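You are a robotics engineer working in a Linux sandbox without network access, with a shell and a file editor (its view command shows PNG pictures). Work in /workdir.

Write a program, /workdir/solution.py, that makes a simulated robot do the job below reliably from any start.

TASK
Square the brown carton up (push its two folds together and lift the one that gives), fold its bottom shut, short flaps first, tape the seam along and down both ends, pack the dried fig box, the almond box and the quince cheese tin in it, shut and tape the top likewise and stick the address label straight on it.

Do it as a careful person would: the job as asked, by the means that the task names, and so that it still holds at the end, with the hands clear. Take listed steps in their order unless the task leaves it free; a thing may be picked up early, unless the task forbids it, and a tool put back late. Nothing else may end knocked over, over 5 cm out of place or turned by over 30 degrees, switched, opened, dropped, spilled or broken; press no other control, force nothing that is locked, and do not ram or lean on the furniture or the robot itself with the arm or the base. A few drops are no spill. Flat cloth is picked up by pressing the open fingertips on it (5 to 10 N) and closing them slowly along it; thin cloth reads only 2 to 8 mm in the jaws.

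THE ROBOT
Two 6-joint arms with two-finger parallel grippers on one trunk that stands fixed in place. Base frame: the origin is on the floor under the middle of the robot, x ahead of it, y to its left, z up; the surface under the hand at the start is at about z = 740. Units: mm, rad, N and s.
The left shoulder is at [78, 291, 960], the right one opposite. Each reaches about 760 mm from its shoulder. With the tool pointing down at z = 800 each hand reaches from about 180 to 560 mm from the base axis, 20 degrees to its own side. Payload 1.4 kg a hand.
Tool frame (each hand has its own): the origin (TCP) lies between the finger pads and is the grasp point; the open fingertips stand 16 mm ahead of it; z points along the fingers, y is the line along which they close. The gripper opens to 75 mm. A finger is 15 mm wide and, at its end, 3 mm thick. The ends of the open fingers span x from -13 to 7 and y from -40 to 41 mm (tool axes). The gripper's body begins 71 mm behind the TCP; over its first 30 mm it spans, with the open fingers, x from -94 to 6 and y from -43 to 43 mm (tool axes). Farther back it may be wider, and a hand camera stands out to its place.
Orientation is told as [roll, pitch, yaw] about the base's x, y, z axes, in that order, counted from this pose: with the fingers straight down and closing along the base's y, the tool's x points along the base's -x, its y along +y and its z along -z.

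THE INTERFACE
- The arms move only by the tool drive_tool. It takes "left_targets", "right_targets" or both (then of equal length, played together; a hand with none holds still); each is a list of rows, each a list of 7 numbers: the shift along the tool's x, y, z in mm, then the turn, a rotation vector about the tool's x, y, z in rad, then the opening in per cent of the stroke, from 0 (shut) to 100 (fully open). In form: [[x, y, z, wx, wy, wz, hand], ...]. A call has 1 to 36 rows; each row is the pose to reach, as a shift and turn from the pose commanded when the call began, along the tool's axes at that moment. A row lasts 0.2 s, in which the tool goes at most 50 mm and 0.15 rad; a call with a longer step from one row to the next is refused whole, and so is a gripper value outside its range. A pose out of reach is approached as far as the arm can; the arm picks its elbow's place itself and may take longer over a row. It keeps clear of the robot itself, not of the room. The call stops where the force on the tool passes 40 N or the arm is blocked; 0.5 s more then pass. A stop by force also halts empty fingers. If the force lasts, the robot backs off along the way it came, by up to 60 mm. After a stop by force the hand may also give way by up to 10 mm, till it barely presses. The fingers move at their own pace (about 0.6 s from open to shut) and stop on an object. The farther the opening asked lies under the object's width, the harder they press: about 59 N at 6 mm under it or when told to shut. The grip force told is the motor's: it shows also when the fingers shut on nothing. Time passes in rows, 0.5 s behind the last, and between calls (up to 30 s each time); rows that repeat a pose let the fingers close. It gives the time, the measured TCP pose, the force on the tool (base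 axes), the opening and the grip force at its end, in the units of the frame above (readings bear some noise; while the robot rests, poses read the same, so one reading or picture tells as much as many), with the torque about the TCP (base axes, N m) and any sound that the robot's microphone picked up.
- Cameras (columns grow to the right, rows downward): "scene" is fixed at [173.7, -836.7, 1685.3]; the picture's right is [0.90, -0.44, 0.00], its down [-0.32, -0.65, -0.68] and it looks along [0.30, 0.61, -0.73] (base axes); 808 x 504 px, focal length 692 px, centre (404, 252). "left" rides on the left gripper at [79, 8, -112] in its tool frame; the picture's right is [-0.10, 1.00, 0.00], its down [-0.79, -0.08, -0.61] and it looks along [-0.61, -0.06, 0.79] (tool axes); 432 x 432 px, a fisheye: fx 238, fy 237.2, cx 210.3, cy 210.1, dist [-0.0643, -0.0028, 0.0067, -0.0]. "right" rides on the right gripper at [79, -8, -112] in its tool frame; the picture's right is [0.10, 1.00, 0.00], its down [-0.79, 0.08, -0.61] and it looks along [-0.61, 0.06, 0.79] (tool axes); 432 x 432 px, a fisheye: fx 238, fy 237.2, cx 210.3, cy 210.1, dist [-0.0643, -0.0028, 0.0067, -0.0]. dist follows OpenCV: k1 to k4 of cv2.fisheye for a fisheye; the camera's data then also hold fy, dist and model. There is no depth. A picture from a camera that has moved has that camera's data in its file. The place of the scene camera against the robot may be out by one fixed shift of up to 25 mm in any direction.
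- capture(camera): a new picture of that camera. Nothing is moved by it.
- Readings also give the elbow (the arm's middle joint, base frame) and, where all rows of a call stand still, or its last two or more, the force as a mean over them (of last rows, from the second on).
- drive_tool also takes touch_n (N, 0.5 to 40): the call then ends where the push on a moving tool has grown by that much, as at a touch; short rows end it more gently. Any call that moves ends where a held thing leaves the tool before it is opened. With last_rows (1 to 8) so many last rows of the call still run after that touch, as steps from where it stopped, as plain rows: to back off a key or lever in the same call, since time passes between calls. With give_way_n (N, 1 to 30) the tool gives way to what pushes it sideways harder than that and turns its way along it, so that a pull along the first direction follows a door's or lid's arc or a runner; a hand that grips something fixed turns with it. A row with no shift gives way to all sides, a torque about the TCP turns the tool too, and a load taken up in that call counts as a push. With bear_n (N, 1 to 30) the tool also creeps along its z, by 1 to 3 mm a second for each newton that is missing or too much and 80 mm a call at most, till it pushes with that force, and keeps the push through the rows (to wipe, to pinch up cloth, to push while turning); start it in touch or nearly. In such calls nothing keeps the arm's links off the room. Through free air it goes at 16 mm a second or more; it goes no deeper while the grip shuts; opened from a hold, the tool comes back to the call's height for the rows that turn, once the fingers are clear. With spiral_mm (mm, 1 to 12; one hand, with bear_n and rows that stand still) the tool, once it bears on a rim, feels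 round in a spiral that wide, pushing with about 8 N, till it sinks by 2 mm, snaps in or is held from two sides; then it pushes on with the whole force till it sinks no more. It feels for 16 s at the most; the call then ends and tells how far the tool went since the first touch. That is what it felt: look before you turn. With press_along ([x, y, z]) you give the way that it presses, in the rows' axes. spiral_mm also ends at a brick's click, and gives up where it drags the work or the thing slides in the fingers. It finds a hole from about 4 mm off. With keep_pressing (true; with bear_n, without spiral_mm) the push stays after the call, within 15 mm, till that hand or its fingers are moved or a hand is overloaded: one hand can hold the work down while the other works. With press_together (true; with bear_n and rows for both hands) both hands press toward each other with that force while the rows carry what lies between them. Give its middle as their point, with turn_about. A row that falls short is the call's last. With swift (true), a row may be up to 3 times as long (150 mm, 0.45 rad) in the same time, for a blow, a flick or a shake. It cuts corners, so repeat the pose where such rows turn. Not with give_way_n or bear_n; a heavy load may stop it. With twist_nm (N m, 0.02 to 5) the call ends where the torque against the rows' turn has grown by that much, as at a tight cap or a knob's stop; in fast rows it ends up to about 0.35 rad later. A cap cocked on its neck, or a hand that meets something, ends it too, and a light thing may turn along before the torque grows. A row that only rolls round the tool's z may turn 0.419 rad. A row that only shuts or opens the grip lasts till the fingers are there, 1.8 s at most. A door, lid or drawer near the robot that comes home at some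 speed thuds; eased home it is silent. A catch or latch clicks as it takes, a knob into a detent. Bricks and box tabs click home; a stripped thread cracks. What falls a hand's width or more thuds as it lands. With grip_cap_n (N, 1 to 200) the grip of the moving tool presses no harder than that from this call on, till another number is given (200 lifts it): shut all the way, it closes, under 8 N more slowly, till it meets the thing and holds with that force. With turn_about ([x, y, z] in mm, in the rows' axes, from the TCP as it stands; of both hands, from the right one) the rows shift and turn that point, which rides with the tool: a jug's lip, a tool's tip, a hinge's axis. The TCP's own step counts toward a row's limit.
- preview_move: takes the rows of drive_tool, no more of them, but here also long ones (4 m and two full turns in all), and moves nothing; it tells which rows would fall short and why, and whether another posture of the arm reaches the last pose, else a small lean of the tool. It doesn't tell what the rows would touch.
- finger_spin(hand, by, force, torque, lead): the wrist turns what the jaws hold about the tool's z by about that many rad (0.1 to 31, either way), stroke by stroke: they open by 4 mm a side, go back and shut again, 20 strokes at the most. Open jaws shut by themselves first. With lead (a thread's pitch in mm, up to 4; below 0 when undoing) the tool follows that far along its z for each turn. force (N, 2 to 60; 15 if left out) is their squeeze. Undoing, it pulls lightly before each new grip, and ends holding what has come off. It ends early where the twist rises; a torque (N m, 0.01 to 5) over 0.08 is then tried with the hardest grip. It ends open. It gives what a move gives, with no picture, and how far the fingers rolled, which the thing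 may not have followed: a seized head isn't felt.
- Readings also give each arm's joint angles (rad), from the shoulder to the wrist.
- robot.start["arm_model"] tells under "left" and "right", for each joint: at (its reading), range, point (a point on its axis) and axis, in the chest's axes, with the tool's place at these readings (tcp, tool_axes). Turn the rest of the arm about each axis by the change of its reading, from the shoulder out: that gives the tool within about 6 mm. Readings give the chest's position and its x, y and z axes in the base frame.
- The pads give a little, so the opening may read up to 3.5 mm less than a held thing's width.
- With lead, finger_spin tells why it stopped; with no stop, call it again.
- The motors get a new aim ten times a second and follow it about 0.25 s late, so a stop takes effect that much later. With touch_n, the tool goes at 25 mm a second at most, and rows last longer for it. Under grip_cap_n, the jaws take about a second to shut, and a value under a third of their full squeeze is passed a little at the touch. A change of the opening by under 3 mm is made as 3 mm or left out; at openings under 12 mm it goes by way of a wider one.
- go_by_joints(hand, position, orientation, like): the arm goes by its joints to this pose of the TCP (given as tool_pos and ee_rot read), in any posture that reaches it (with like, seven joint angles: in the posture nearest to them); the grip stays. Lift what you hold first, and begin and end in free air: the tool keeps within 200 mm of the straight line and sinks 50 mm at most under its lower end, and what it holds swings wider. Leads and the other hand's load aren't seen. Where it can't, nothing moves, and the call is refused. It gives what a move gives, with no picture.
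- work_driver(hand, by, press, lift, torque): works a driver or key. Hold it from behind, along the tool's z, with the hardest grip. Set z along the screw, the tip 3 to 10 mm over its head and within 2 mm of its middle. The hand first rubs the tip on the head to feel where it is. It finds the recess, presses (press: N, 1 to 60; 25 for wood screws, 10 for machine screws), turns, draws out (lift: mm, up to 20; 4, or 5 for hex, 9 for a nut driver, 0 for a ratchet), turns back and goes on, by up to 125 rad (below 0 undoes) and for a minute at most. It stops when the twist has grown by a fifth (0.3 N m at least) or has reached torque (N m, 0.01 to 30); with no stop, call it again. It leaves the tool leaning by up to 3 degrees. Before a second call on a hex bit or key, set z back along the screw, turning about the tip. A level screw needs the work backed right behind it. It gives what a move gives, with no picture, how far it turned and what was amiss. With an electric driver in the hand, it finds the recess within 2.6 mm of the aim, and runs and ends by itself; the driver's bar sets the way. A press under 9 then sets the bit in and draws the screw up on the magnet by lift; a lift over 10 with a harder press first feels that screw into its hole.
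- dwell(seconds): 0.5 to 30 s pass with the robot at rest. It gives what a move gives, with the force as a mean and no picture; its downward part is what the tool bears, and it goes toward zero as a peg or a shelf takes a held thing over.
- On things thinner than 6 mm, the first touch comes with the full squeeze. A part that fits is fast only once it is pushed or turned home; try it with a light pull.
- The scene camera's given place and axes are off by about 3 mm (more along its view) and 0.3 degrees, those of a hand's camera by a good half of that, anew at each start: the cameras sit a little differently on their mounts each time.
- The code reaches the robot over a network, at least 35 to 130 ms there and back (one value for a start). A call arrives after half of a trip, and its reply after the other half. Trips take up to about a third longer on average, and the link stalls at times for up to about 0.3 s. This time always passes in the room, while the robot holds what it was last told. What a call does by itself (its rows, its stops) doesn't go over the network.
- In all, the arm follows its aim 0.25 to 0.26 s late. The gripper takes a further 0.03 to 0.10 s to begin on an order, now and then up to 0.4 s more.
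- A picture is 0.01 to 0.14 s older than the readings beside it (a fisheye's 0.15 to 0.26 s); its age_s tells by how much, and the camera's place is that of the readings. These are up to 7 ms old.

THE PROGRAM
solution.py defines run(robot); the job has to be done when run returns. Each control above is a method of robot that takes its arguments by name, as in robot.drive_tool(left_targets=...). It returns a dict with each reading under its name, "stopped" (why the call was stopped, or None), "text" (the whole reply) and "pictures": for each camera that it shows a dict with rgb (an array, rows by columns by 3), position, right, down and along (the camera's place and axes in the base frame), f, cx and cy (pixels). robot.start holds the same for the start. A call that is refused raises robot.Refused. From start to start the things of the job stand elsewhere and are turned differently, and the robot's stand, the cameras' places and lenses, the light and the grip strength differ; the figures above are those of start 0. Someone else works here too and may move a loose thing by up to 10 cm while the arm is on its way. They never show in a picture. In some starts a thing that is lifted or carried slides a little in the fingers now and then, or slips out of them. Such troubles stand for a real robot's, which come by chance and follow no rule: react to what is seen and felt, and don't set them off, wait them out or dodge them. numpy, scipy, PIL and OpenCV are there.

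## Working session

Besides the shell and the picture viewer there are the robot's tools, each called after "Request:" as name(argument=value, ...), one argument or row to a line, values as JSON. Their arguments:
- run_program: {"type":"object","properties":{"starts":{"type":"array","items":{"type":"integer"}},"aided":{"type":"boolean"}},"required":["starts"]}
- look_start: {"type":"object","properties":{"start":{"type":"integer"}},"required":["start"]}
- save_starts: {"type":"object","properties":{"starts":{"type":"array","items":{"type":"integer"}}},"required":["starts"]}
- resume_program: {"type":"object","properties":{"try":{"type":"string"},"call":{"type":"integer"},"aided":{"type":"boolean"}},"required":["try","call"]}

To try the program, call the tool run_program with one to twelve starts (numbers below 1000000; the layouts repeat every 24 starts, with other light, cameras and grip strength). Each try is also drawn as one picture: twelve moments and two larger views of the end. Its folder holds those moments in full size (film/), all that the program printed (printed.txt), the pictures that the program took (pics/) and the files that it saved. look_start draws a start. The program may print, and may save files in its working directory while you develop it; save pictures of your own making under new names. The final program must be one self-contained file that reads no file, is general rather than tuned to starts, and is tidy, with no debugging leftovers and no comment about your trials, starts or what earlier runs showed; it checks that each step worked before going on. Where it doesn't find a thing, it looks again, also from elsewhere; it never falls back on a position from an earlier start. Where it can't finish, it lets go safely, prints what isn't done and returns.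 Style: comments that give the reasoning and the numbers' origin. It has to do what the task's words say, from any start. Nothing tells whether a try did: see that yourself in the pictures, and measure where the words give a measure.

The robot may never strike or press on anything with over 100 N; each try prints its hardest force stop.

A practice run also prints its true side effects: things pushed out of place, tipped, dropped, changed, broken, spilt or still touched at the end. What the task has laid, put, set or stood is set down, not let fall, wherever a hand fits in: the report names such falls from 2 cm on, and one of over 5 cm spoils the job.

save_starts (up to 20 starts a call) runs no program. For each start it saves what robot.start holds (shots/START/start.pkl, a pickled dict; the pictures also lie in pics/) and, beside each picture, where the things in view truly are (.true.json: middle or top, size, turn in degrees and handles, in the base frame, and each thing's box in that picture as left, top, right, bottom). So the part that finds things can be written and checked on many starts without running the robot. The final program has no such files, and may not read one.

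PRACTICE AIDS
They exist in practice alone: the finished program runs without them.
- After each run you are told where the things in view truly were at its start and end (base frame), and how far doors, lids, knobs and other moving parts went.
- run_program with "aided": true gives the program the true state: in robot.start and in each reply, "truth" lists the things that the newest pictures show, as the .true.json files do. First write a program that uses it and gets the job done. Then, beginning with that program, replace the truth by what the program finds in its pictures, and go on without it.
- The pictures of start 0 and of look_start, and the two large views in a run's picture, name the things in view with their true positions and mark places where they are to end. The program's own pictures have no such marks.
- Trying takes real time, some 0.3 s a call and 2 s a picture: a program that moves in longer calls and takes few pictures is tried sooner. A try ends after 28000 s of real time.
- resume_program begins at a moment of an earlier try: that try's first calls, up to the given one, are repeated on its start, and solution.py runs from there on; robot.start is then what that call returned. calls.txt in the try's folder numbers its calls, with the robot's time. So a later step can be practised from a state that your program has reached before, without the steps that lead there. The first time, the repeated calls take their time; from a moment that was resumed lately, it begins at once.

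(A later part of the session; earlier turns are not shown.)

Request:
run_program(
  starts=[2,8,10,11,12,13,15,16,17,18,19,20],
  aided=true,
)

```text
start 2: the program ran to its end; ended at 556 s after 261 calls; force stops 0; side effects: none; picture: runs/080_start2/film.png
truly, at the start (base frame, mm): brown carton middle [409.0, -38.0, 742.0], turned -28.0 degrees; dried fig box middle [366.0, 202.0, 758.0], turned -120.0 degrees; brown carton inside top [386.0, -81.0, 818.0], turned -28.0 degrees; almond box middle [463.0, 255.0, 757.0], turned 82.0 degrees; quince cheese tin middle [413.0, -243.0, 762.0], turned -103.0 degrees; address label middle [550.0, 263.0, 815.0], turned -94.0 degrees; brown carton left bottom flap middle [340.0, -102.0, 748.0], turned to 0.0 degrees (shut 90.0, open 0.0); brown carton front bottom flap middle [365.0, -120.0, 742.0], turned to 0.0 degrees (shut 90.0, open 0.0); brown carton left wall middle [383.0, -23.0, 748.0], turned to 2.0 degrees (shut 90.0, open 0.0); brown carton left top flap middle [426.0, 56.0, 748.0], turned to 0.0 degrees (shut 90.0, open 0.0); brown carton front top flap middle [454.0, 45.0, 742.0], turned to 0.0 degrees (shut 90.0, open 0.0); brown carton back bottom flap middle [496.0, -192.0, 751.0], turned to 0.0 degrees (shut 90.0, open 0.0); brown carton back wall middle [541.0, -109.0, 751.0], turned to 178.0 degrees (shut 90.0, open 0.0); brown carton right bottom flap middle [525.0, -203.0, 744.0], turned to -0.0 degrees (shut 90.0, open 0.0); brown carton back top flap middle [586.0, -27.0, 751.0], turned to 0.0 degrees (shut 90.0, open 0.0); label feeder middle [576.0, 262.0, 777.0], turned -94.0 degrees
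truly, at the end (base frame, mm): brown carton middle [376.0, -97.0, 871.0], turned -83.0 degrees; dried fig box middle [334.0, 237.0, 758.0], turned -13.0 degrees; brown carton inside top [452.0, -88.0, 921.0], turned -83.0 degrees; almond box middle [326.0, 361.0, 757.0], turned -167.0 degrees; quince cheese tin middle [331.0, -411.0, 762.0], turned -24.0 degrees; address label middle [550.0, 263.0, 815.0], turned -94.0 degrees; brown carton right wall middle [465.0, -197.0, 871.0], turned to 87.5 degrees (shut 90.0, open 0.0); brown carton right bottom flap middle [462.0, -159.0, 921.0], turned to 93.6 degrees (shut 90.0, open 0.0); brown carton front bottom flap middle [376.0, -97.0, 965.0], turned to 0.1 degrees (shut 90.0, open 0.0); brown carton right top flap middle [465.0, -197.0, 782.0], turned to -0.0 degrees (shut 90.0, open 0.0); red tape gun middle [482.0, -406.0, 769.0], turned 9.0 degrees; brown carton front top flap middle [376.0, -97.0, 778.0], turned to 0.5 degrees (shut 90.0, open 0.0); brown carton back bottom flap middle [534.0, -85.0, 965.0], turned to -6.4 degrees (shut 90.0, open 0.0); brown carton left bottom flap middle [442.0, -14.0, 948.0], turned to 50.4 degrees (shut 90.0, open 0.0); label feeder middle [576.0, 262.0, 777.0], turned -94.0 degrees; brown carton back wall middle [529.0, -85.0, 871.0], turned to 92.5 degrees (shut 90.0, open 0.0)
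truly, parts that move: brown carton left bottom flap turns from 90 (shut) to 0 (open) degrees: 0 at the start, -0.1 to 99.8 on the way, 50.4 at the end; brown carton front bottom flap turns from 90 (shut) to 0 (open) degrees: 0 at the start, -1.2 to 0.1 on the way, 0.1 at the end; brown carton left wall turns from 90 (shut) to 0 (open) degrees: 2 at the start, 2 to 134.1 on the way, 87.5 at the end; brown carton left top flap turns from 90 (shut) to 0 (open) degrees: 0 at the start, 0 to 0 on the way, 0 at the end; brown carton front top flap turns from 90 (shut) to 0 (open) degrees: 0 at the start, 0 to 1.6 on the way, 0.5 at the end; brown carton back bottom flap turns from 90 (shut) to 0 (open) degrees: 0 at the start, -16.1 to 1.7 on the way, -6.4 at the end; brown carton back wall turns from 90 (shut) to 0 (open) degrees: 178 at the start, 45.9 to 178 on the way, 92.5 at the end; brown carton right bottom flap turns from 90 (shut) to 0 (open) degrees: -0 at the start, -0 to 153.9 on the way, 93.6 at the end

start 8: the program ran to its end; ended at 1677 s after 745 calls; force stops 0; side effects: none; picture: runs/080_start8/film.png
truly, at the start (base frame, mm): dried fig box middle [466.0, 405.0, 758.0], turned -166.0 degrees; brown carton inside top [440.0, 45.0, 818.0], turned -90.0 degrees; almond box middle [386.0, 232.0, 757.0], turned -84.0 degrees; quince cheese tin middle [385.0, -285.0, 762.0], turned -90.0 degrees; address label middle [595.0, 300.0, 815.0], turned -90.0 degrees; brown carton back bottom flap middle [396.0, -105.0, 751.0], turned to 0.0 degrees (shut 90.0, open 0.0); brown carton front bottom flap middle [396.0, 45.0, 742.0], turned to 0.0 degrees (shut 90.0, open 0.0); brown carton right bottom flap middle [400.0, -135.0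, 744.0], turned to -0.0 degrees (shut 90.0, open 0.0); brown carton left bottom flap middle [400.0, 75.0, 748.0], turned to 0.0 degrees (shut 90.0, open 0.0); brown carton back wall middle [490.0, -105.0, 751.0], turned to 178.0 degrees (shut 90.0, open 0.0); brown carton right wall middle [490.0, -135.0, 744.0], turned to 2.0 degrees (shut 90.0, open 0.0); brown carton left wall middle [490.0, 75.0, 748.0], turned to 2.0 degrees (shut 90.0, open 0.0); brown carton back top flap middle [584.0, -105.0, 751.0], turned to 0.0 degrees (shut 90.0, open 0.0); brown carton right top flap middle [580.0, -135.0, 744.0], turned to -0.0 degrees (shut 90.0, open 0.0); brown carton front top flap middle [584.0, 45.0, 742.0], turned to 0.0 degrees (shut 90.0, open 0.0); brown carton left top flap middle [580.0, 75.0, 748.0], turned to 0.0 degrees (shut 90.0, open 0.0)
truly, at the end (base frame, mm): brown carton middle [537.0, -100.0, 797.0], turned -87.0 degrees; address label middle [490.0, -101.0, 855.0], turned -178.0 degrees; brown carton right top flap middle [462.0, -175.0, 848.0], turned to 91.8 degrees (shut 90.0, open 0.0); brown carton right wall middle [465.0, -213.0, 797.0], turned to 87.5 degrees (shut 90.0, open 0.0); brown carton back top flap middle [422.0, -111.0, 853.0], turned to 90.1 degrees (shut 90.0, open 0.0); brown carton back wall middle [384.0, -113.0, 797.0], turned to 92.5 degrees (shut 90.0, open 0.0); red tape gun middle [513.0, -367.0, 769.0], turned 9.0 degrees; brown carton front top flap middle [499.0, -101.0, 853.0], turned to 90.1 degrees (shut 90.0, open 0.0); brown carton left top flap middle [459.0, -37.0, 849.0], turned to 90.9 degrees (shut 90.0, open 0.0); label feeder middle [621.0, 300.0, 777.0], turned -90.0 degrees; brown carton left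 wall middle [456.0, 1.0, 797.0], turned to 87.5 degrees (shut 90.0, open 0.0)
truly, parts that move: brown carton back bottom flap turns from 90 (shut) to 0 (open) degrees: 0 at the start, -14.8 to 90.5 on the way, 90 at the end; brown carton front bottom flap turns from 90 (shut) to 0 (open) degrees: 0 at the start, -1.7 to 90.4 on the way, 90 at the end; brown carton right bottom flap turns from 90 (shut) to 0 (open) degrees: -0 at the start, -0 to 159 on the way, 89.7 at the end; brown carton left bottom flap turns from 90 (shut) to 0 (open) degrees: 0 at the start, 0 to 155.6 on the way, 89.7 at the end; brown carton back wall turns from 90 (shut) to 0 (open) degrees: 178 at the start, 45.4 to 178 on the way, 92.5 at the end; brown carton right wall turns from 90 (shut) to 0 (open) degrees: 2 at the start, 2 to 134.6 on the way, 87.5 at the end; brown carton left wall turns from 90 (shut) to 0 (open) degrees: 2 at the start, 2 to 134.6 on the way, 87.5 at the end; brown carton back top flap turns from 90 (shut) to 0 (open) degrees: 0 at the start, -1 to 90.4 on the way, 90.1 at the end

start 10: the program ran to its end; ended at 980 s after 438 calls; force stops 0; side effects: none; picture: runs/080_start10/film.png
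truly, at the start (base frame, mm): brown carton middle [355.0, -99.0, 742.0], turned -84.0 degrees; dried fig box middle [484.0, 162.0, 758.0], turned -32.0 degrees; brown carton inside top [306.0, -104.0, 818.0], turned -84.0 degrees; almond box middle [384.0, 282.0, 757.0], turned -125.0 degrees; quince cheese tin middle [351.0, -393.0, 762.0], turned -100.0 degrees; address label middle [611.0, 134.0, 815.0], turned -95.0 degrees; brown carton back wall middle [370.0, -248.0, 751.0], turned to 178.0 degrees (shut 90.0, open 0.0); brown carton left wall middle [352.0, -69.0, 748.0], turned to 2.0 degrees (shut 90.0, open 0.0); brown carton back bottom flap middle [277.0, -258.0, 751.0], turned to 0.0 degrees (shut 90.0, open 0.0); brown carton right wall middle [373.0, -278.0, 744.0], turned to 2.0 degrees (shut 90.0, open 0.0); brown carton back top flap middle [464.0, -239.0, 751.0], turned to 0.0 degrees (shut 90.0, open 0.0); brown carton front bottom flap middle [262.0, -109.0, 742.0], turned to 0.0 degrees (shut 90.0, open 0.0); brown carton left bottom flap middle [262.0, -78.0, 748.0], turned to 0.0 degrees (shut 90.0, open 0.0); brown carton front top flap middle [448.0, -89.0, 742.0], turned to 0.0 degrees (shut 90.0, open 0.0); brown carton right bottom flap middle [284.0, -287.0, 744.0], turned to -0.0 degrees (shut 90.0, open 0.0); brown carton left top flap middle [441.0, -60.0, 748.0], turned to 0.0 degrees (shut 90.0, open 0.0)
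truly, at the end (base frame, mm): brown carton middle [532.0, -69.0, 925.0], turned -92.0 degrees; dried fig box middle [363.0, 407.0, 758.0], turned 21.0 degrees; almond box middle [384.0, 282.0, 757.0], turned -125.0 degrees; quince cheese tin middle [293.0, -461.0, 762.0], turned 15.0 degrees; address label middle [611.0, 134.0, 815.0], turned -95.0 degrees; brown carton right top flap middle [439.0, -139.0, 814.0], turned to 0.5 degrees (shut 90.0, open 0.0); brown carton front top flap middle [438.0, -65.0, 924.0], turned to 1.2 degrees (shut 90.0, open 0.0); brown carton left top flap middle [447.0, 59.0, 891.0], turned to -0.0 degrees (shut 90.0, open 0.0); brown carton right wall middle [529.0, -143.0, 813.0], turned to 87.8 degrees (shut 90.0, open 0.0); brown carton left wall middle [537.0, 56.0, 891.0], turned to 87.8 degrees (shut 90.0, open 0.0); brown carton back top flap middle [440.0, -15.0, 780.0], turned to 1.3 degrees (shut 90.0, open 0.0); brown carton front bottom flap middle [588.0, -58.0, 889.0], turned to 90.4 degrees (shut 90.0, open 0.0); brown carton left bottom flap middle [585.0, 18.0, 878.0], turned to 93.0 degrees (shut 90.0, open 0.0); brown carton back wall middle [534.0, -19.0, 780.0], turned to 92.2 degrees (shut 90.0, open 0.0); red tape gun middle [642.0, -582.0, 789.0], turned 129.0 degrees; label feeder middle [637.0, 131.0, 777.0], turned -95.0 degrees
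truly, parts that move: brown carton back wall turns from 90 (shut) to 0 (open) degrees: 178 at the start, 45 to 178 on the way, 92.2 at the end; brown carton left wall turns from 90 (shut) to 0 (open) degrees: 2 at the start, 2 to 135 on the way, 87.8 at the end; brown carton back bottom flap turns from 90 (shut) to 0 (open) degrees: 0 at the start, -27.7 to 90.5 on the way, 90.1 at the end; brown carton right wall turns from 90 (shut) to 0 (open) degrees: 2 at the start, 2 to 135 on the way, 87.8 at the end; brown carton back top flap turns from 90 (shut) to 0 (open) degrees: 0 at the start, 0 to 5.8 on the way, 1.3 at the end; brown carton front bottom flap turns from 90 (shut) to 0 (open) degrees: 0 at the start, -1.8 to 90.5 on the way, 90.4 at the end; brown carton left bottom flap turns from 90 (shut) to 0 (open) degrees: 0 at the start, 0 to 155.7 on the way, 93 at the end; brown carton front top flap turns from 90 (shut) to 0 (open) degrees: 0 at the start, -1 to 2.2 on the way, 1.2 at the end

start 11: the program ran to its end; ended at 1595 s after 664 calls; force stops 0; side effects: none; picture: runs/080_start11/film.png
truly, at the start (base frame, mm): brown carton middle [448.0, 5.0, 742.0], turned -83.0 degrees; dried fig box middle [432.0, 224.0, 758.0], turned 21.0 degrees; brown carton inside top [399.0, 0.0, 818.0], turned -83.0 degrees; almond box middle [370.0, 332.0, 757.0], turned 104.0 degrees; quince cheese tin middle [313.0, -281.0, 762.0], turned -98.0 degrees; address label middle [599.0, 269.0, 815.0], turned -92.0 degrees; brown carton front bottom flap middle [355.0, -6.0, 742.0], turned to 0.0 degrees (shut 90.0, open 0.0); brown carton left bottom flap middle [355.0, 25.0, 748.0], turned to 0.0 degrees (shut 90.0, open 0.0);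 brown carton back bottom flap middle [373.0, -154.0, 751.0], turned to 0.0 degrees (shut 90.0, open 0.0); brown carton right bottom flap middle [380.0, -184.0, 744.0], turned to -0.0 degrees (shut 90.0, open 0.0); brown carton left wall middle [445.0, 35.0, 748.0], turned to 2.0 degrees (shut 90.0, open 0.0); brown carton back wall middle [466.0, -143.0, 751.0], turned to 178.0 degrees (shut 90.0, open 0.0); brown carton left top flap middle [534.0, 46.0, 748.0], turned to 0.0 degrees (shut 90.0, open 0.0); brown carton right wall middle [469.0, -174.0, 744.0], turned to 2.0 degrees (shut 90.0, open 0.0); brown carton front top flap middle [541.0, 16.0, 742.0], turned to 0.0 degrees (shut 90.0, open 0.0); label feeder middle [625.0, 268.0, 777.0], turned -92.0 degrees
truly, at the end (base frame, mm): brown carton middle [531.0, -90.0, 797.0], turned -88.0 degrees; dried fig box middle [500.0, -110.0, 765.0], turned 91.0 degrees; almond box middle [440.0, -139.0, 764.0], turned 92.0 degrees; address label middle [599.0, 269.0, 815.0], turned -92.0 degrees; brown carton back top flap middle [378.0, -101.0, 891.0], turned to -0.1 degrees (shut 90.0, open 0.0); brown carton right top flap middle [455.0, -164.0, 848.0], turned to 92.1 degrees (shut 90.0, open 0.0); brown carton right wall middle [458.0, -202.0, 797.0], turned to 87.4 degrees (shut 90.0, open 0.0); brown carton back wall middle [378.0, -101.0, 798.0], turned to 92.6 degrees (shut 90.0, open 0.0); red tape gun middle [500.0, -369.0, 769.0], turned 0.0 degrees; brown carton front top flap middle [531.0, -90.0, 891.0], turned to 0.2 degrees (shut 90.0, open 0.0); brown carton left top flap middle [454.0, -26.0, 856.0], turned to 80.3 degrees (shut 90.0, open 0.0); label feeder middle [625.0, 268.0, 777.0], turned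 -92.0 degrees; brown carton left wall middle [452.0, 12.0, 797.0], turned to 87.4 degrees (shut 90.0, open 0.0); brown carton left bottom flap middle [454.0, -27.0, 745.0], turned to 89.7 degrees (shut 90.0, open 0.0)
truly, parts that move: brown carton front bottom flap turns from 90 (shut) to 0 (open) degrees: 0 at the start, -1.8 to 90.6 on the way, 89.9 at the end; brown carton left bottom flap turns from 90 (shut) to 0 (open) degrees: 0 at the start, -0.3 to 156.7 on the way, 89.7 at the end; brown carton back bottom flap turns from 90 (shut) to 0 (open) degrees: 0 at the start, -14.6 to 90.4 on the way, 89.9 at the end; brown carton right bottom flap turns from 90 (shut) to 0 (open) degrees: -0 at the start, -0 to 154.3 on the way, 89.7 at the end; brown carton left wall turns from 90 (shut) to 0 (open) degrees: 2 at the start, 2 to 135 on the way, 87.4 at the end; brown carton back wall turns from 90 (shut) to 0 (open) degrees: 178 at the start, 45 to 178 on the way, 92.6 at the end; brown carton left top flap turns from 90 (shut) to 0 (open) degrees: 0 at the start, -0.1 to 132.8 on the way, 80.3 at the end; brown carton right wall turns from 90 (shut) to 0 (open) degrees: 2 at the start, 2 to 135 on the way, 87.4 at the end

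start 12: the program ran to its end; ended at 1978 s after 858 calls; force stops 0; side effects: none; picture: runs/080_start12/film.png
truly, at the start (base frame, mm): brown carton middle [440.0, -55.0, 742.0], turned -90.0 degrees; dried fig box middle [420.0, 107.0, 758.0], turned -9.0 degrees; brown carton inside top [390.0, -55.0, 818.0], turned -90.0 degrees; almond box middle [300.0, 199.0, 757.0], turned -146.0 degrees; quince cheese tin middle [335.0, -385.0, 762.0], turned -90.0 degrees; address label middle [545.0, 200.0, 815.0], turned -90.0 degrees; brown carton back bottom flap middle [346.0, -205.0, 751.0], turned to 0.0 degrees (shut 90.0, open 0.0); brown carton right bottom flap middle [350.0, -235.0, 744.0], turned to -0.0 degrees (shut 90.0, open 0.0); brown carton front bottom flap middle [346.0, -55.0, 742.0], turned to 0.0 degrees (shut 90.0, open 0.0); brown carton left bottom flap middle [350.0, -25.0, 748.0], turned to 0.0 degrees (shut 90.0, open 0.0); brown carton back wall middle [440.0, -205.0, 751.0], turned to 178.0 degrees (shut 90.0, open 0.0); label feeder middle [571.0, 200.0, 777.0], turned -90.0 degrees; brown carton right wall middle [440.0, -235.0, 744.0], turned to 2.0 degrees (shut 90.0, open 0.0); brown carton left wall middle [440.0, -25.0, 748.0], turned to 2.0 degrees (shut 90.0, open 0.0); brown carton back top flap middle [534.0, -205.0, 751.0], turned to 0.0 degrees (shut 90.0, open 0.0); brown carton left top flap middle [530.0, -25.0, 748.0], turned to 0.0 degrees (shut 90.0, open 0.0)
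truly, at the end (base frame, mm): brown carton middle [550.0, -98.0, 797.0], turned -86.0 degrees; address label middle [504.0, -98.0, 855.0], turned -177.0 degrees; brown carton right top flap middle [478.0, -171.0, 847.0], turned to 92.6 degrees (shut 90.0, open 0.0); brown carton right wall middle [480.0, -209.0, 797.0], turned to 89.7 degrees (shut 90.0, open 0.0); brown carton back top flap middle [435.0, -106.0, 853.0], turned to 90.4 degrees (shut 90.0, open 0.0); brown carton back wall middle [397.0, -108.0, 797.0], turned to 90.3 degrees (shut 90.0, open 0.0); red tape gun middle [465.0, -464.0, 769.0], turned 10.0 degrees; brown carton front top flap middle [512.0, -100.0, 853.0], turned to 90.4 degrees (shut 90.0, open 0.0); label feeder middle [571.0, 200.0, 777.0], turned -90.0 degrees; brown carton left wall middle [466.0, 4.0, 797.0], turned to 89.7 degrees (shut 90.0, open 0.0)
truly, parts that move: brown carton back bottom flap turns from 90 (shut) to 0 (open) degrees: 0 at the start, -16 to 90.6 on the way, 90 at the end; brown carton right bottom flap turns from 90 (shut) to 0 (open) degrees: -0 at the start, -0 to 153.6 on the way, 89.7 at the end; brown carton front bottom flap turns from 90 (shut) to 0 (open) degrees: 0 at the start, -1.1 to 90.6 on the way, 90 at the end; brown carton left bottom flap turns from 90 (shut) to 0 (open) degrees: 0 at the start, -0.4 to 157.2 on the way, 89.7 at the end; brown carton back wall turns from 90 (shut) to 0 (open) degrees: 178 at the start, 45.6 to 178 on the way, 90.3 at the end; brown carton right wall turns from 90 (shut) to 0 (open) degrees: 2 at the start, 2 to 134.4 on the way, 89.7 at the end; brown carton left wall turns from 90 (shut) to 0 (open) degrees: 2 at the start, 2 to 134.4 on the way,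 89.7 at the end; brown carton back top flap turns from 90 (shut) to 0 (open) degrees: 0 at the start, -0.6 to 90.7 on the way, 90.4 at the end

start 13: the program ran to its end; ended at 467 s after 250 calls; force stops 0; side effects: none; picture: runs/080_start13/film.png
truly, at the start (base frame, mm): dried fig box middle [456.0, 193.0, 758.0], turned -76.0 degrees; brown carton inside top [524.0, -52.0, 818.0], turned 176.0 degrees; almond box middle [374.0, 364.0, 757.0], turned 57.0 degrees; quince cheese tin middle [321.0, -308.0, 762.0], turned -108.0 degrees; address label middle [583.0, 195.0, 815.0], turned -107.0 degrees; brown carton back wall middle [371.0, -92.0, 751.0], turned to 178.0 degrees (shut 90.0, open 0.0); brown carton right wall middle [341.0, -90.0, 744.0], turned to 2.0 degrees (shut 90.0, open 0.0); brown carton back top flap middle [365.0, -185.0, 751.0], turned to 0.0 degrees (shut 90.0, open 0.0); brown carton right top flap middle [335.0, -180.0, 744.0], turned to -0.0 degrees (shut 90.0, open 0.0); brown carton right bottom flap middle [347.0, 0.0, 744.0], turned to -0.0 degrees (shut 90.0, open 0.0); brown carton back bottom flap middle [378.0, 2.0, 751.0], turned to 0.0 degrees (shut 90.0, open 0.0); brown carton front top flap middle [515.0, -195.0, 742.0], turned to 0.0 degrees (shut 90.0, open 0.0); brown carton left wall middle [551.0, -104.0, 748.0], turned to 2.0 degrees (shut 90.0, open 0.0); brown carton left top flap middle [545.0, -193.0, 748.0], turned to 0.0 degrees (shut 90.0, open 0.0); brown carton front bottom flap middle [527.0, -8.0, 742.0], turned to 0.0 degrees (shut 90.0, open 0.0); brown carton left bottom flap middle [557.0, -14.0, 748.0], turned to 0.0 degrees (shut 90.0, open 0.0)
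truly, at the end (base frame, mm): dried fig box middle [359.0, 237.0, 758.0], turned 169.0 degrees; brown carton inside top [453.0, -85.0, 819.0], turned -120.0 degrees; almond box middle [374.0, 364.0, 757.0], turned 57.0 degrees; quince cheese tin middle [318.0, -484.0, 762.0], turned 17.0 degrees; address label middle [583.0, 195.0, 815.0], turned -107.0 degrees; brown carton right wall middle [405.0, -266.0, 744.0], turned to 2.0 degrees (shut 90.0, open 0.0); brown carton right bottom flap middle [327.0, -220.0, 744.0], turned to -0.0 degrees (shut 90.0, open 0.0); brown carton back wall middle [420.0, -239.0, 751.0], turned to 178.0 degrees (shut 90.0, open 0.0); brown carton back bottom flap middle [339.0, -192.0, 751.0], turned to 0.0 degrees (shut 90.0, open 0.0); brown carton right top flap middle [482.0, -311.0, 744.0], turned to -0.0 degrees (shut 90.0, open 0.0); red tape gun middle [460.0, -451.0, 769.0], turned -14.0 degrees; brown carton back top flap middle [501.0, -287.0, 751.0], turned to 0.3 degrees (shut 90.0, open 0.0); brown carton front bottom flap middle [415.0, -63.0, 742.0], turned to -0.1 degrees (shut 90.0, open 0.0); label feeder middle [608.0, 187.0, 777.0], turned -107.0 degrees; brown carton left wall middle [511.0, -84.0, 748.0], turned to 2.0 degrees (shut 90.0, open 0.0); brown carton left bottom flap middle [433.0, -39.0, 748.0], turned to 0.0 degrees (shut 90.0, open 0.0)
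truly, parts that move: brown carton back wall turns from 90 (shut) to 0 (open) degrees: 178 at the start, 178 to 178 on the way, 178 at the end; brown carton right wall turns from 90 (shut) to 0 (open) degrees: 2 at the start, 2 to 2 on the way, 2 at the end; brown carton back top flap turns from 90 (shut) to 0 (open) degrees: 0 at the start, 0 to 0.3 on the way, 0.3 at the end; brown carton right top flap turns from 90 (shut) to 0 (open) degrees: -0 at the start, -0 to -0 on the way, -0 at the end; brown carton right bottom flap turns from 90 (shut) to 0 (open) degrees: -0 at the start, -0 to -0 on the way, -0 at the end; brown carton back bottom flap turns from 90 (shut) to 0 (open) degrees: 0 at the start, 0 to 0 on the way, 0 at the end; brown carton front top flap turns from 90 (shut) to 0 (open) degrees: 0 at the start, 0 to 0.1 on the way, 0.1 at the end; brown carton left wall turns from 90 (shut) to 0 (open) degrees: 2 at the start, 2 to 2 on the way, 2 at the end

start 15: the program ran to its end; ended at 2009 s after 863 calls; force stops 0; side effects: none; picture: runs/080_start15/film.png
truly, at the start (base frame, mm): brown carton middle [490.0, -5.0, 742.0], turned -90.0 degrees; dried fig box middle [384.0, 175.0, 758.0], turned 143.0 degrees; brown carton inside top [440.0, -5.0, 818.0], turned -90.0 degrees; almond box middle [428.0, 347.0, 757.0], turned -14.0 degrees; quince cheese tin middle [385.0, -335.0, 762.0], turned -90.0 degrees; address label middle [595.0, 250.0, 815.0], turned -90.0 degrees; brown carton back bottom flap middle [396.0, -155.0, 751.0], turned to 0.0 degrees (shut 90.0, open 0.0); brown carton right bottom flap middle [400.0, -185.0, 744.0], turned to -0.0 degrees (shut 90.0, open 0.0); brown carton front bottom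 flap middle [396.0, -5.0, 742.0], turned to 0.0 degrees (shut 90.0, open 0.0); brown carton left bottom flap middle [400.0, 25.0, 748.0], turned to 0.0 degrees (shut 90.0, open 0.0); brown carton back wall middle [490.0, -155.0, 751.0], turned to 178.0 degrees (shut 90.0, open 0.0); brown carton right wall middle [490.0, -185.0, 744.0], turned to 2.0 degrees (shut 90.0, open 0.0); brown carton left wall middle [490.0, 25.0, 748.0], turned to 2.0 degrees (shut 90.0, open 0.0); brown carton back top flap middle [584.0, -155.0, 751.0], turned to 0.0 degrees (shut 90.0, open 0.0); brown carton right top flap middle [580.0, -185.0, 744.0], turned to -0.0 degrees (shut 90.0, open 0.0); brown carton front top flap middle [584.0, -5.0, 742.0], turned to 0.0 degrees (shut 90.0, open 0.0)
truly, at the end (base frame, mm): brown carton middle [528.0, -95.0, 797.0], turned -85.0 degrees; address label middle [483.0, -96.0, 855.0], turned -174.0 degrees; brown carton right top flap middle [456.0, -172.0, 848.0], turned to 92.3 degrees (shut 90.0, open 0.0); brown carton right wall middle [460.0, -210.0, 797.0], turned to 88.6 degrees (shut 90.0, open 0.0); brown carton back top flap middle [413.0, -108.0, 853.0], turned to 90.2 degrees (shut 90.0, open 0.0); brown carton back wall middle [375.0, -111.0, 797.0], turned to 91.4 degrees (shut 90.0, open 0.0); brown carton front top flap middle [490.0, -98.0, 853.0], turned to 90.3 degrees (shut 90.0, open 0.0); red tape gun middle [515.0, -415.0, 769.0], turned 10.0 degrees; brown carton left top flap middle [447.0, -35.0, 846.0], turned to 94.0 degrees (shut 90.0, open 0.0); label feeder middle [621.0, 250.0, 777.0], turned -90.0 degrees; brown carton left wall middle [443.0, 3.0, 797.0], turned to 88.6 degrees (shut 90.0, open 0.0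)
truly, parts that move: brown carton back bottom flap turns from 90 (shut) to 0 (open) degrees: 0 at the start, -15.6 to 90.4 on the way, 90 at the end; brown carton right bottom flap turns from 90 (shut) to 0 (open) degrees: -0 at the start, -0 to 150.4 on the way, 89.7 at the end; brown carton front bottom flap turns from 90 (shut) to 0 (open) degrees: 0 at the start, -1.7 to 90.5 on the way, 90 at the end; brown carton left bottom flap turns from 90 (shut) to 0 (open) degrees: 0 at the start, -0.2 to 156.2 on the way, 89.7 at the end; brown carton back wall turns from 90 (shut) to 0 (open) degrees: 178 at the start, 46.1 to 178 on the way, 91.4 at the end; brown carton right wall turns from 90 (shut) to 0 (open) degrees: 2 at the start, 2 to 133.9 on the way, 88.6 at the end; brown carton left wall turns from 90 (shut) to 0 (open) degrees: 2 at the start, 2 to 133.9 on the way, 88.6 at the end; brown carton back top flap turns from 90 (shut) to 0 (open) degrees: 0 at the start, 0 to 90.4 on the way, 90.2 at the end

start 16: the program ran to its end; ended at 1754 s after 755 calls; force stops 0; side effects: none; picture: runs/080_start16/film.png
truly, at the start (base frame, mm): dried fig box middle [405.0, 229.0, 758.0], turned -87.0 degrees; brown carton inside top [414.0, 35.0, 818.0], turned -111.0 degrees; almond box middle [285.0, 340.0, 757.0], turned 170.0 degrees; quince cheese tin middle [285.0, -285.0, 762.0], turned -90.0 degrees; address label middle [495.0, 300.0, 815.0], turned -90.0 degrees; brown carton back bottom flap middle [319.0, -89.0, 751.0], turned to 0.0 degrees (shut 90.0, open 0.0); brown carton right bottom flap middle [312.0, -119.0, 744.0], turned to -0.0 degrees (shut 90.0, open 0.0); brown carton left bottom flap middle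 [387.0, 77.0, 748.0], turned to 0.0 degrees (shut 90.0, open 0.0); brown carton front bottom flap middle [372.0, 51.0, 742.0], turned to 0.0 degrees (shut 90.0, open 0.0); brown carton back wall middle [406.0, -123.0, 751.0], turned to 178.0 degrees (shut 90.0, open 0.0); brown carton right wall middle [395.0, -151.0, 744.0], turned to 2.0 degrees (shut 90.0, open 0.0); label feeder middle [521.0, 300.0, 777.0], turned -90.0 degrees; brown carton left wall middle [471.0, 45.0, 748.0], turned to 2.0 degrees (shut 90.0, open 0.0); brown carton back top flap middle [494.0, -157.0, 751.0], turned to 0.0 degrees (shut 90.0, open 0.0); brown carton right top flap middle [480.0, -183.0, 744.0], turned to -0.0 degrees (shut 90.0, open 0.0); brown carton front top flap middle [548.0, -17.0, 742.0], turned to 0.0 degrees (shut 90.0, open 0.0)
truly, at the end (base frame, mm): address label middle [484.0, -105.0, 855.0], turned -177.0 degrees; red tape gun middle [414.0, -365.0, 769.0], turned 9.0 degrees; brown carton right wall middle [462.0, -217.0, 797.0], turned to 87.4 degrees (shut 90.0, open 0.0); brown carton back top flap middle [416.0, -116.0, 853.0], turned to 90.2 degrees (shut 90.0, open 0.0); brown carton back wall middle [378.0, -118.0, 797.0], turned to 92.6 degrees (shut 90.0, open 0.0); label feeder middle [521.0, 300.0, 777.0], turned -90.0 degrees; brown carton front top flap middle [493.0, -104.0, 853.0], turned to 90.2 degrees (shut 90.0, open 0.0)
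truly, parts that move: brown carton back bottom flap turns from 90 (shut) to 0 (open) degrees: 0 at the start, -19.6 to 90.4 on the way, 90 at the end; brown carton right bottom flap turns from 90 (shut) to 0 (open) degrees: -0 at the start, -0 to 156 on the way, 89.7 at the end; brown carton left bottom flap turns from 90 (shut) to 0 (open) degrees: 0 at the start, 0 to 154.8 on the way, 89.7 at the end; brown carton front bottom flap turns from 90 (shut) to 0 (open) degrees: 0 at the start, -2.1 to 90.4 on the way, 90 at the end; brown carton back wall turns from 90 (shut) to 0 (open) degrees: 178 at the start, 46.3 to 178 on the way, 92.6 at the end; brown carton right wall turns from 90 (shut) to 0 (open) degrees: 2 at the start, 2 to 133.7 on the way, 87.4 at the end; brown carton left wall turns from 90 (shut) to 0 (open) degrees: 2 at the start, 2 to 133.7 on the way, 87.4 at the end; brown carton back top flap turns from 90 (shut) to 0 (open) degrees: 0 at the start, -0.1 to 90.4 on the way, 90.2 at the end

start 17: the program ran to its end; ended at 1782 s after 806 calls; force stops 0; side effects: none; picture: runs/080_start17/film.png
truly, at the start (base frame, mm): brown carton middle [514.0, -36.0, 742.0], turned -109.0 degrees; dried fig box middle [412.0, 169.0, 758.0], turned -85.0 degrees; brown carton inside top [467.0, -20.0, 818.0], turned -109.0 degrees; almond box middle [330.0, 226.0, 757.0], turned -88.0 degrees; quince cheese tin middle [336.0, -329.0, 762.0], turned -78.0 degrees; address label middle [638.0, 216.0, 815.0], turned -61.0 degrees; brown carton back bottom flap middle [377.0, -147.0, 751.0], turned to 0.0 degrees (shut 90.0, open 0.0); brown carton right bottom flap middle [371.0, -177.0, 744.0], turned to -0.0 degrees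 (shut 90.0, open 0.0); brown carton back wall middle [466.0, -178.0, 751.0], turned to 178.0 degrees (shut 90.0, open 0.0); brown carton front bottom flap middle [425.0, -5.0, 742.0], turned to 0.0 degrees (shut 90.0, open 0.0); brown carton back top flap middle [555.0, -208.0, 751.0], turned to 0.0 degrees (shut 90.0, open 0.0); brown carton left bottom flap middle [439.0, 22.0, 748.0], turned to 0.0 degrees (shut 90.0, open 0.0); brown carton left wall middle [524.0, -7.0, 748.0], turned to 2.0 degrees (shut 90.0, open 0.0); brown carton front top flap middle [603.0, -66.0, 742.0], turned to 0.0 degrees (shut 90.0, open 0.0); red tape gun middle [439.0, -463.0, 769.0], turned 12.0 degrees; brown carton left top flap middle [609.0, -36.0, 748.0], turned to 0.0 degrees (shut 90.0, open 0.0)
truly, at the end (base frame, mm): brown carton middle [541.0, -103.0, 797.0], turned -86.0 degrees; address label middle [495.0, -108.0, 855.0], turned -176.0 degrees; brown carton right top flap middle [468.0, -181.0, 849.0], turned to 90.6 degrees (shut 90.0, open 0.0); brown carton right wall middle [473.0, -219.0, 797.0], turned to 87.4 degrees (shut 90.0, open 0.0); brown carton back top flap middle [426.0, -118.0, 853.0], turned to 90.1 degrees (shut 90.0, open 0.0); brown carton back wall middle [388.0, -121.0, 797.0], turned to 92.6 degrees (shut 90.0, open 0.0); red tape gun middle [447.0, -466.0, 769.0], turned 12.0 degrees; brown carton front top flap middle [503.0, -106.0, 853.0], turned to 90.2 degrees (shut 90.0, open 0.0); brown carton left top flap middle [461.0, -44.0, 848.0], turned to 91.4 degrees (shut 90.0, open 0.0); brown carton left wall middle [456.0, -6.0, 797.0], turned to 87.4 degrees (shut 90.0, open 0.0); label feeder middle [661.0, 229.0, 777.0], turned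 -61.0 degrees
truly, parts that move: brown carton back bottom flap turns from 90 (shut) to 0 (open) degrees: 0 at the start, -20.3 to 90.4 on the way, 90 at the end; brown carton right bottom flap turns from 90 (shut) to 0 (open) degrees: -0 at the start, -0 to 155.8 on the way, 89.7 at the end; brown carton back wall turns from 90 (shut) to 0 (open) degrees: 178 at the start, 45 to 178 on the way, 92.6 at the end; brown carton front bottom flap turns from 90 (shut) to 0 (open) degrees: 0 at the start, -1.5 to 90.4 on the way, 90 at the end; brown carton back top flap turns from 90 (shut) to 0 (open) degrees: 0 at the start, -1.9 to 90.3 on the way, 90.1 at the end; brown carton left bottom flap turns from 90 (shut) to 0 (open) degrees: 0 at the start, 0 to 155.5 on the way, 89.7 at the end; brown carton left wall turns from 90 (shut) to 0 (open) degrees: 2 at the start, 2 to 135 on the way, 87.4 at the end; brown carton front top flap turns from 90 (shut) to 0 (open) degrees: 0 at the start, -2 to 90.4 on the way, 90.2 at the end

start 18: the program ran to its end; ended at 1755 s after 765 calls; force stops 0; side effects: none; picture: runs/080_start18/film.png
truly, at the start (base frame, mm): brown carton middle [452.0, 55.0, 742.0], turned -74.0 degrees; dried fig box middle [408.0, 274.0, 758.0], turned -37.0 degrees; brown carton inside top [404.0, 42.0, 818.0], turned -74.0 degrees; almond box middle [328.0, 376.0, 757.0], turned -17.0 degrees; quince cheese tin middle [307.0, -251.0, 762.0], turned -59.0 degrees; address label middle [565.0, 391.0, 815.0], turned -124.0 degrees; brown carton front bottom flap middle [362.0, 30.0, 742.0], turned to 0.0 degrees (shut 90.0, open 0.0); brown carton left bottom flap middle [357.0, 60.0, 748.0], turned to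 0.0 degrees (shut 90.0, open 0.0); brown carton back bottom flap middle [402.0, -114.0, 751.0], turned to 0.0 degrees (shut 90.0, open 0.0); brown carton right bottom flap middle [414.0, -142.0, 744.0], turned to -0.0 degrees (shut 90.0, open 0.0); brown carton left wall middle [444.0, 84.0, 748.0], turned to 2.0 degrees (shut 90.0, open 0.0); brown carton back wall middle [492.0, -89.0, 751.0], turned to 178.0 degrees (shut 90.0, open 0.0); brown carton right wall middle [500.0, -119.0, 744.0], turned to 2.0 degrees (shut 90.0, open 0.0); brown carton left top flap middle [531.0, 108.0, 748.0], turned to 0.0 degrees (shut 90.0, open 0.0); brown carton front top flap middle [543.0, 80.0, 742.0], turned to 0.0 degrees (shut 90.0, open 0.0); brown carton back top flap middle [583.0, -64.0, 751.0], turned to 0.0 degrees (shut 90.0, open 0.0)
truly, at the end (base frame, mm): address label middle [492.0, -97.0, 855.0], turned -177.0 degrees; brown carton right wall middle [468.0, -211.0, 797.0], turned to 87.9 degrees (shut 90.0, open 0.0); brown carton back top flap middle [423.0, -110.0, 853.0], turned to 90.2 degrees (shut 90.0, open 0.0); brown carton back wall middle [385.0, -112.0, 797.0], turned to 92.1 degrees (shut 90.0, open 0.0); brown carton front top flap middle [500.0, -100.0, 853.0], turned to 90.3 degrees (shut 90.0, open 0.0); red tape gun middle [559.0, -307.0, 769.0], turned -1.0 degrees; label feeder middle [587.0, 377.0, 777.0], turned -124.0 degrees
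truly, parts that move: brown carton front bottom flap turns from 90 (shut) to 0 (open) degrees: 0 at the start, -2.5 to 90.5 on the way, 90 at the end; brown carton left bottom flap turns from 90 (shut) to 0 (open) degrees: 0 at the start, -0.4 to 158.1 on the way, 89.7 at the end; brown carton back bottom flap turns from 90 (shut) to 0 (open) degrees: 0 at the start, -19.8 to 90.5 on the way, 90 at the end; brown carton right bottom flap turns from 90 (shut) to 0 (open) degrees: -0 at the start, -0 to 156 on the way, 89.7 at the end; brown carton left wall turns from 90 (shut) to 0 (open) degrees: 2 at the start, 2 to 134 on the way, 87.9 at the end; brown carton back wall turns from 90 (shut) to 0 (open) degrees: 178 at the start, 46 to 178 on the way, 92.1 at the end; brown carton right wall turns from 90 (shut) to 0 (open) degrees: 2 at the start, 2 to 134 on the way, 87.9 at the end; brown carton left top flap turns from 90 (shut) to 0 (open) degrees: 0 at the start, 0 to 159.2 on the way, 96.8 at the end

start 19: the program ran to its end; ended at 1742 s after 750 calls; force stops 0; side effects: none; picture: runs/080_start19/film.png
truly, at the start (base frame, mm): dried fig box middle [418.0, 212.0, 758.0], turned 166.0 degrees; brown carton inside top [445.0, 37.0, 818.0], turned -108.0 degrees; almond box middle [384.0, 415.0, 757.0], turned -108.0 degrees; quince cheese tin middle [392.0, -241.0, 762.0], turned -82.0 degrees; address label middle [575.0, 279.0, 815.0], turned -104.0 degrees; brown carton back bottom flap middle [358.0, -93.0, 751.0], turned to 0.0 degrees (shut 90.0, open 0.0); brown carton right bottom flap middle [353.0, -123.0, 744.0], turned to -0.0 degrees (shut 90.0, open 0.0); brown carton back wall middle [447.0, -121.0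, 751.0], turned to 178.0 degrees (shut 90.0, open 0.0); brown carton right wall middle [438.0, -150.0, 744.0], turned to 2.0 degrees (shut 90.0, open 0.0); brown carton front bottom flap middle [403.0, 50.0, 742.0], turned to 0.0 degrees (shut 90.0, open 0.0); brown carton left bottom flap middle [416.0, 78.0, 748.0], turned to 0.0 degrees (shut 90.0, open 0.0); brown carton left wall middle [502.0, 51.0, 748.0], turned to 2.0 degrees (shut 90.0, open 0.0); brown carton back top flap middle [537.0, -149.0, 751.0], turned to 0.0 degrees (shut 90.0, open 0.0); brown carton right top flap middle [524.0, -177.0, 744.0], turned to -0.0 degrees (shut 90.0, open 0.0); brown carton front top flap middle [582.0, -6.0, 742.0], turned to 0.0 degrees (shut 90.0, open 0.0); brown carton left top flap middle [587.0, 24.0, 748.0], turned to 0.0 degrees (shut 90.0, open 0.0)
truly, at the end (base frame, mm): brown carton middle [550.0, -99.0, 797.0], turned -87.0 degrees; address label middle [507.0, -94.0, 855.0], turned -178.0 degrees; brown carton right top flap middle [476.0, -175.0, 848.0], turned to 91.8 degrees (shut 90.0, open 0.0); brown carton right wall middle [479.0, -213.0, 797.0], turned to 87.4 degrees (shut 90.0, open 0.0); brown carton back top flap middle [436.0, -111.0, 853.0], turned to 90.1 degrees (shut 90.0, open 0.0); brown carton back wall middle [397.0, -113.0, 797.0], turned to 92.6 degrees (shut 90.0, open 0.0); brown carton front top flap middle [512.0, -101.0, 853.0], turned to 90.1 degrees (shut 90.0, open 0.0); red tape gun middle [557.0, -379.0, 769.0], turned 24.0 degrees; brown carton left top flap middle [472.0, -37.0, 849.0], turned to 90.7 degrees (shut 90.0, open 0.0); label feeder middle [601.0, 273.0, 777.0], turned -104.0 degrees; brown carton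 left wall middle [468.0, 1.0, 797.0], turned to 87.4 degrees (shut 90.0, open 0.0)
truly, parts that move: brown carton back bottom flap turns from 90 (shut) to 0 (open) degrees: 0 at the start, -13.7 to 90.4 on the way, 90 at the end; brown carton right bottom flap turns from 90 (shut) to 0 (open) degrees: -0 at the start, -0.1 to 155.4 on the way, 89.7 at the end; brown carton back wall turns from 90 (shut) to 0 (open) degrees: 178 at the start, 46.1 to 178 on the way, 92.6 at the end; brown carton right wall turns from 90 (shut) to 0 (open) degrees: 2 at the start, 2 to 133.9 on the way, 87.4 at the end; brown carton front bottom flap turns from 90 (shut) to 0 (open) degrees: 0 at the start, -1.6 to 90.4 on the way, 90 at the end; brown carton left bottom flap turns from 90 (shut) to 0 (open) degrees: 0 at the start, 0 to 155 on the way, 89.7 at the end; brown carton left wall turns from 90 (shut) to 0 (open) degrees: 2 at the start, 2 to 133.9 on the way, 87.4 at the end; brown carton back top flap turns from 90 (shut) to 0 (open) degrees: 0 at the start, -0.3 to 90.3 on the way, 90.1 at the end

start 20: the program ran to its end; ended at 1736 s after 749 calls; force stops 0; side effects: none; picture: runs/080_start20/film.png
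truly, at the start (base frame, mm): dried fig box middle [347.0, 316.0, 758.0], turned -105.0 degrees; brown carton inside top [381.0, 91.0, 818.0], turned -101.0 degrees; almond box middle [505.0, 294.0, 757.0], turned 116.0 degrees; quince cheese tin middle [311.0, -310.0, 762.0], turned -93.0 degrees; address label middle [603.0, 231.0, 815.0], turned -83.0 degrees; brown carton back bottom flap middle [308.0, -47.0, 751.0], turned to 0.0 degrees (shut 90.0, open 0.0); brown carton right bottom flap middle [306.0, -77.0, 744.0], turned to -0.0 degrees (shut 90.0, open 0.0); brown carton back wall middle [400.0, -65.0, 751.0], turned to 178.0 degrees (shut 90.0, open 0.0); brown carton front bottom flap middle [337.0, 100.0, 742.0], turned to 0.0 degrees (shut 90.0, open 0.0); brown carton right wall middle [394.0, -95.0, 744.0], turned to 2.0 degrees (shut 90.0, open 0.0); brown carton left bottom flap middle [347.0, 129.0, 748.0], turned to 0.0 degrees (shut 90.0, open 0.0); brown carton left wall middle [435.0, 111.0, 748.0], turned to 2.0 degrees (shut 90.0, open 0.0); brown carton back top flap middle [492.0, -84.0, 751.0], turned to 0.0 degrees (shut 90.0, open 0.0); brown carton right top flap middle [482.0, -113.0, 744.0], turned to -0.0 degrees (shut 90.0, open 0.0); brown carton left top flap middle [523.0, 93.0, 748.0], turned to 0.0 degrees (shut 90.0, open 0.0); label feeder middle [628.0, 234.0, 777.0], turned -83.0 degrees
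truly, at the end (base frame, mm): brown carton middle [544.0, -98.0, 797.0], turned -86.0 degrees; address label middle [498.0, -99.0, 855.0], turned -176.0 degrees; brown carton right top flap middle [471.0, -175.0, 849.0], turned to 90.8 degrees (shut 90.0, open 0.0); brown carton right wall middle [474.0, -213.0, 797.0], turned to 88.0 degrees (shut 90.0, open 0.0); brown carton back top flap middle [429.0, -111.0, 853.0], turned to 90.1 degrees (shut 90.0, open 0.0); brown carton back wall middle [391.0, -114.0, 797.0], turned to 92.0 degrees (shut 90.0, open 0.0); brown carton front top flap middle [506.0, -101.0, 853.0], turned to 90.3 degrees (shut 90.0, open 0.0); red tape gun middle [559.0, -315.0, 769.0], turned 19.0 degrees; label feeder middle [628.0, 234.0, 777.0], turned -83.0 degrees
truly, parts that move: brown carton back bottom flap turns from 90 (shut) to 0 (open) degrees: 0 at the start, -20.3 to 90.5 on the way, 90 at the end; brown carton right bottom flap turns from 90 (shut) to 0 (open) degrees: -0 at the start, -0 to 158.1 on the way, 89.7 at the end; brown carton back wall turns from 90 (shut) to 0 (open) degrees: 178 at the start, 45 to 178 on the way, 92 at the end; brown carton front bottom flap turns from 90 (shut) to 0 (open) degrees: 0 at the start, -1.4 to 90.6 on the way, 90 at the end; brown carton right wall turns from 90 (shut) to 0 (open) degrees: 2 at the start, 2 to 135 on the way, 88 at the end; brown carton left bottom flap turns from 90 (shut) to 0 (open) degrees: 0 at the start, -0.4 to 158.2 on the way, 89.7 at the end; brown carton left wall turns from 90 (shut) to 0 (open) degrees: 2 at the start, 2 to 135 on the way, 88 at the end; brown carton back top flap turns from 90 (shut) to 0 (open) degrees: 0 at the start, -0.7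 to 90.4 on the way, 90.1 at the end
```

```bash
cd /workdir; dev/S 080
```

```text
2 over t=556 calls 261 cpu 25 tapes 0  
    STOPPED: THE LEFT ARM CANNOT REACH [415.  -2. 999.]. 
    NOT DONE: FOLD ITS BOTTOM SHUT; TAPE THE BOTTOM; TURN THE CARTON OVER;
8 x t=1677 calls 745 cpu 79 tapes 2  [ 3.8, -29.6, 0.3] , -0.5  
    take tin#65: tin is not in right hand 
    take tin#75: tin keeps being moved 
    crease left#529: left flap does not fold
10 fig t=980 calls 438 cpu 52 tapes 1  
    crease left#196: left flap does not fold 
    put#368: row 25 (right hand): held thing left tool 
    STOPPED: THE CARTON WAS NOT FOUND AGAIN. 
    STOPPED: THE GUN WAS NOT FOUND. 
    NOT DONE: TURN THE CARTON OVER; PACK THE FIG BOX; PACK THE ALMOND BOX;
11 label t=1595 calls 664 cpu 81 tapes 1  
    overbend left#563: left flap does not stay down 
    overbend left#583: left flap does not stay down 
    overbend left#603: left flap does not stay down 
    overbend left#623: left flap does not stay down 
    overbend left#643: left flap does not stay down 
    STOPPED: THE LEFT FLAP DOES NOT STAY DOWN. 
    NOT DONE: FOLD THE TOP SHUT; TAPE THE TOP; STICK THE LABEL ON
12 x t=1977 calls 858 cpu 97 tapes 3  [ 2.7, -30.8, 0.4] , -0.8  
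    crease left#194: left flap does not fold 
    overbend left#570: left flap does not stay down
13 btape t=467 calls 250 cpu 22 tapes 0  
    square#146: right hand out of reach, approached as far a 
    square#141: row 3 (row 3: arm would meet robot's body; short 
    square#166: right hand out of reach, approached as far a 
    square#161: row 2 (row 2: arm would meet robot's body; short 
    square#186: right hand out of reach, approached as far a 
    square#181: row 2 (row 2: arm would meet robot's body; short 
    square#206: right hand out of reach, approached as far a 
    square#201: row 2 (row 2: arm would meet robot's body; short 
    square#226: right hand out of reach, approached as far a
15 x t=2009 calls 863 cpu 92 tapes 3  [ 4.7, -32. , 0.4] , 1.5  
    take fig#431: fig keeps being moved
16 x t=1754 calls 755 cpu 82 tapes 2  [ 3.3, -29.5, 0.3] , -0.7  
    put#68: row 10 (right hand): held thing left tool 
    take tin#76: tin keeps being moved
17 x t=1782 calls 806 cpu 82 tapes 2  [ 1.9, -30.8, 0.4] , -0.3  
    take fig#443: fig is not in left hand 
    search#457: fig keeps being moved
18 x t=1754 calls 765 cpu 83 tapes 2  [ 5.7, -30.9, 0.3] , -0.4  
    take tin#65: tin is not in right hand 
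    take tin#75: tin keeps being moved
19 x t=1742 calls 750 cpu 78 tapes 2  [ 10.3, -33.7, 0.4] , -0.9 
20 x t=1736 calls 749 cpu 82 tapes 2  [ 4.9, -31. , 0.3] , 0.1 
```

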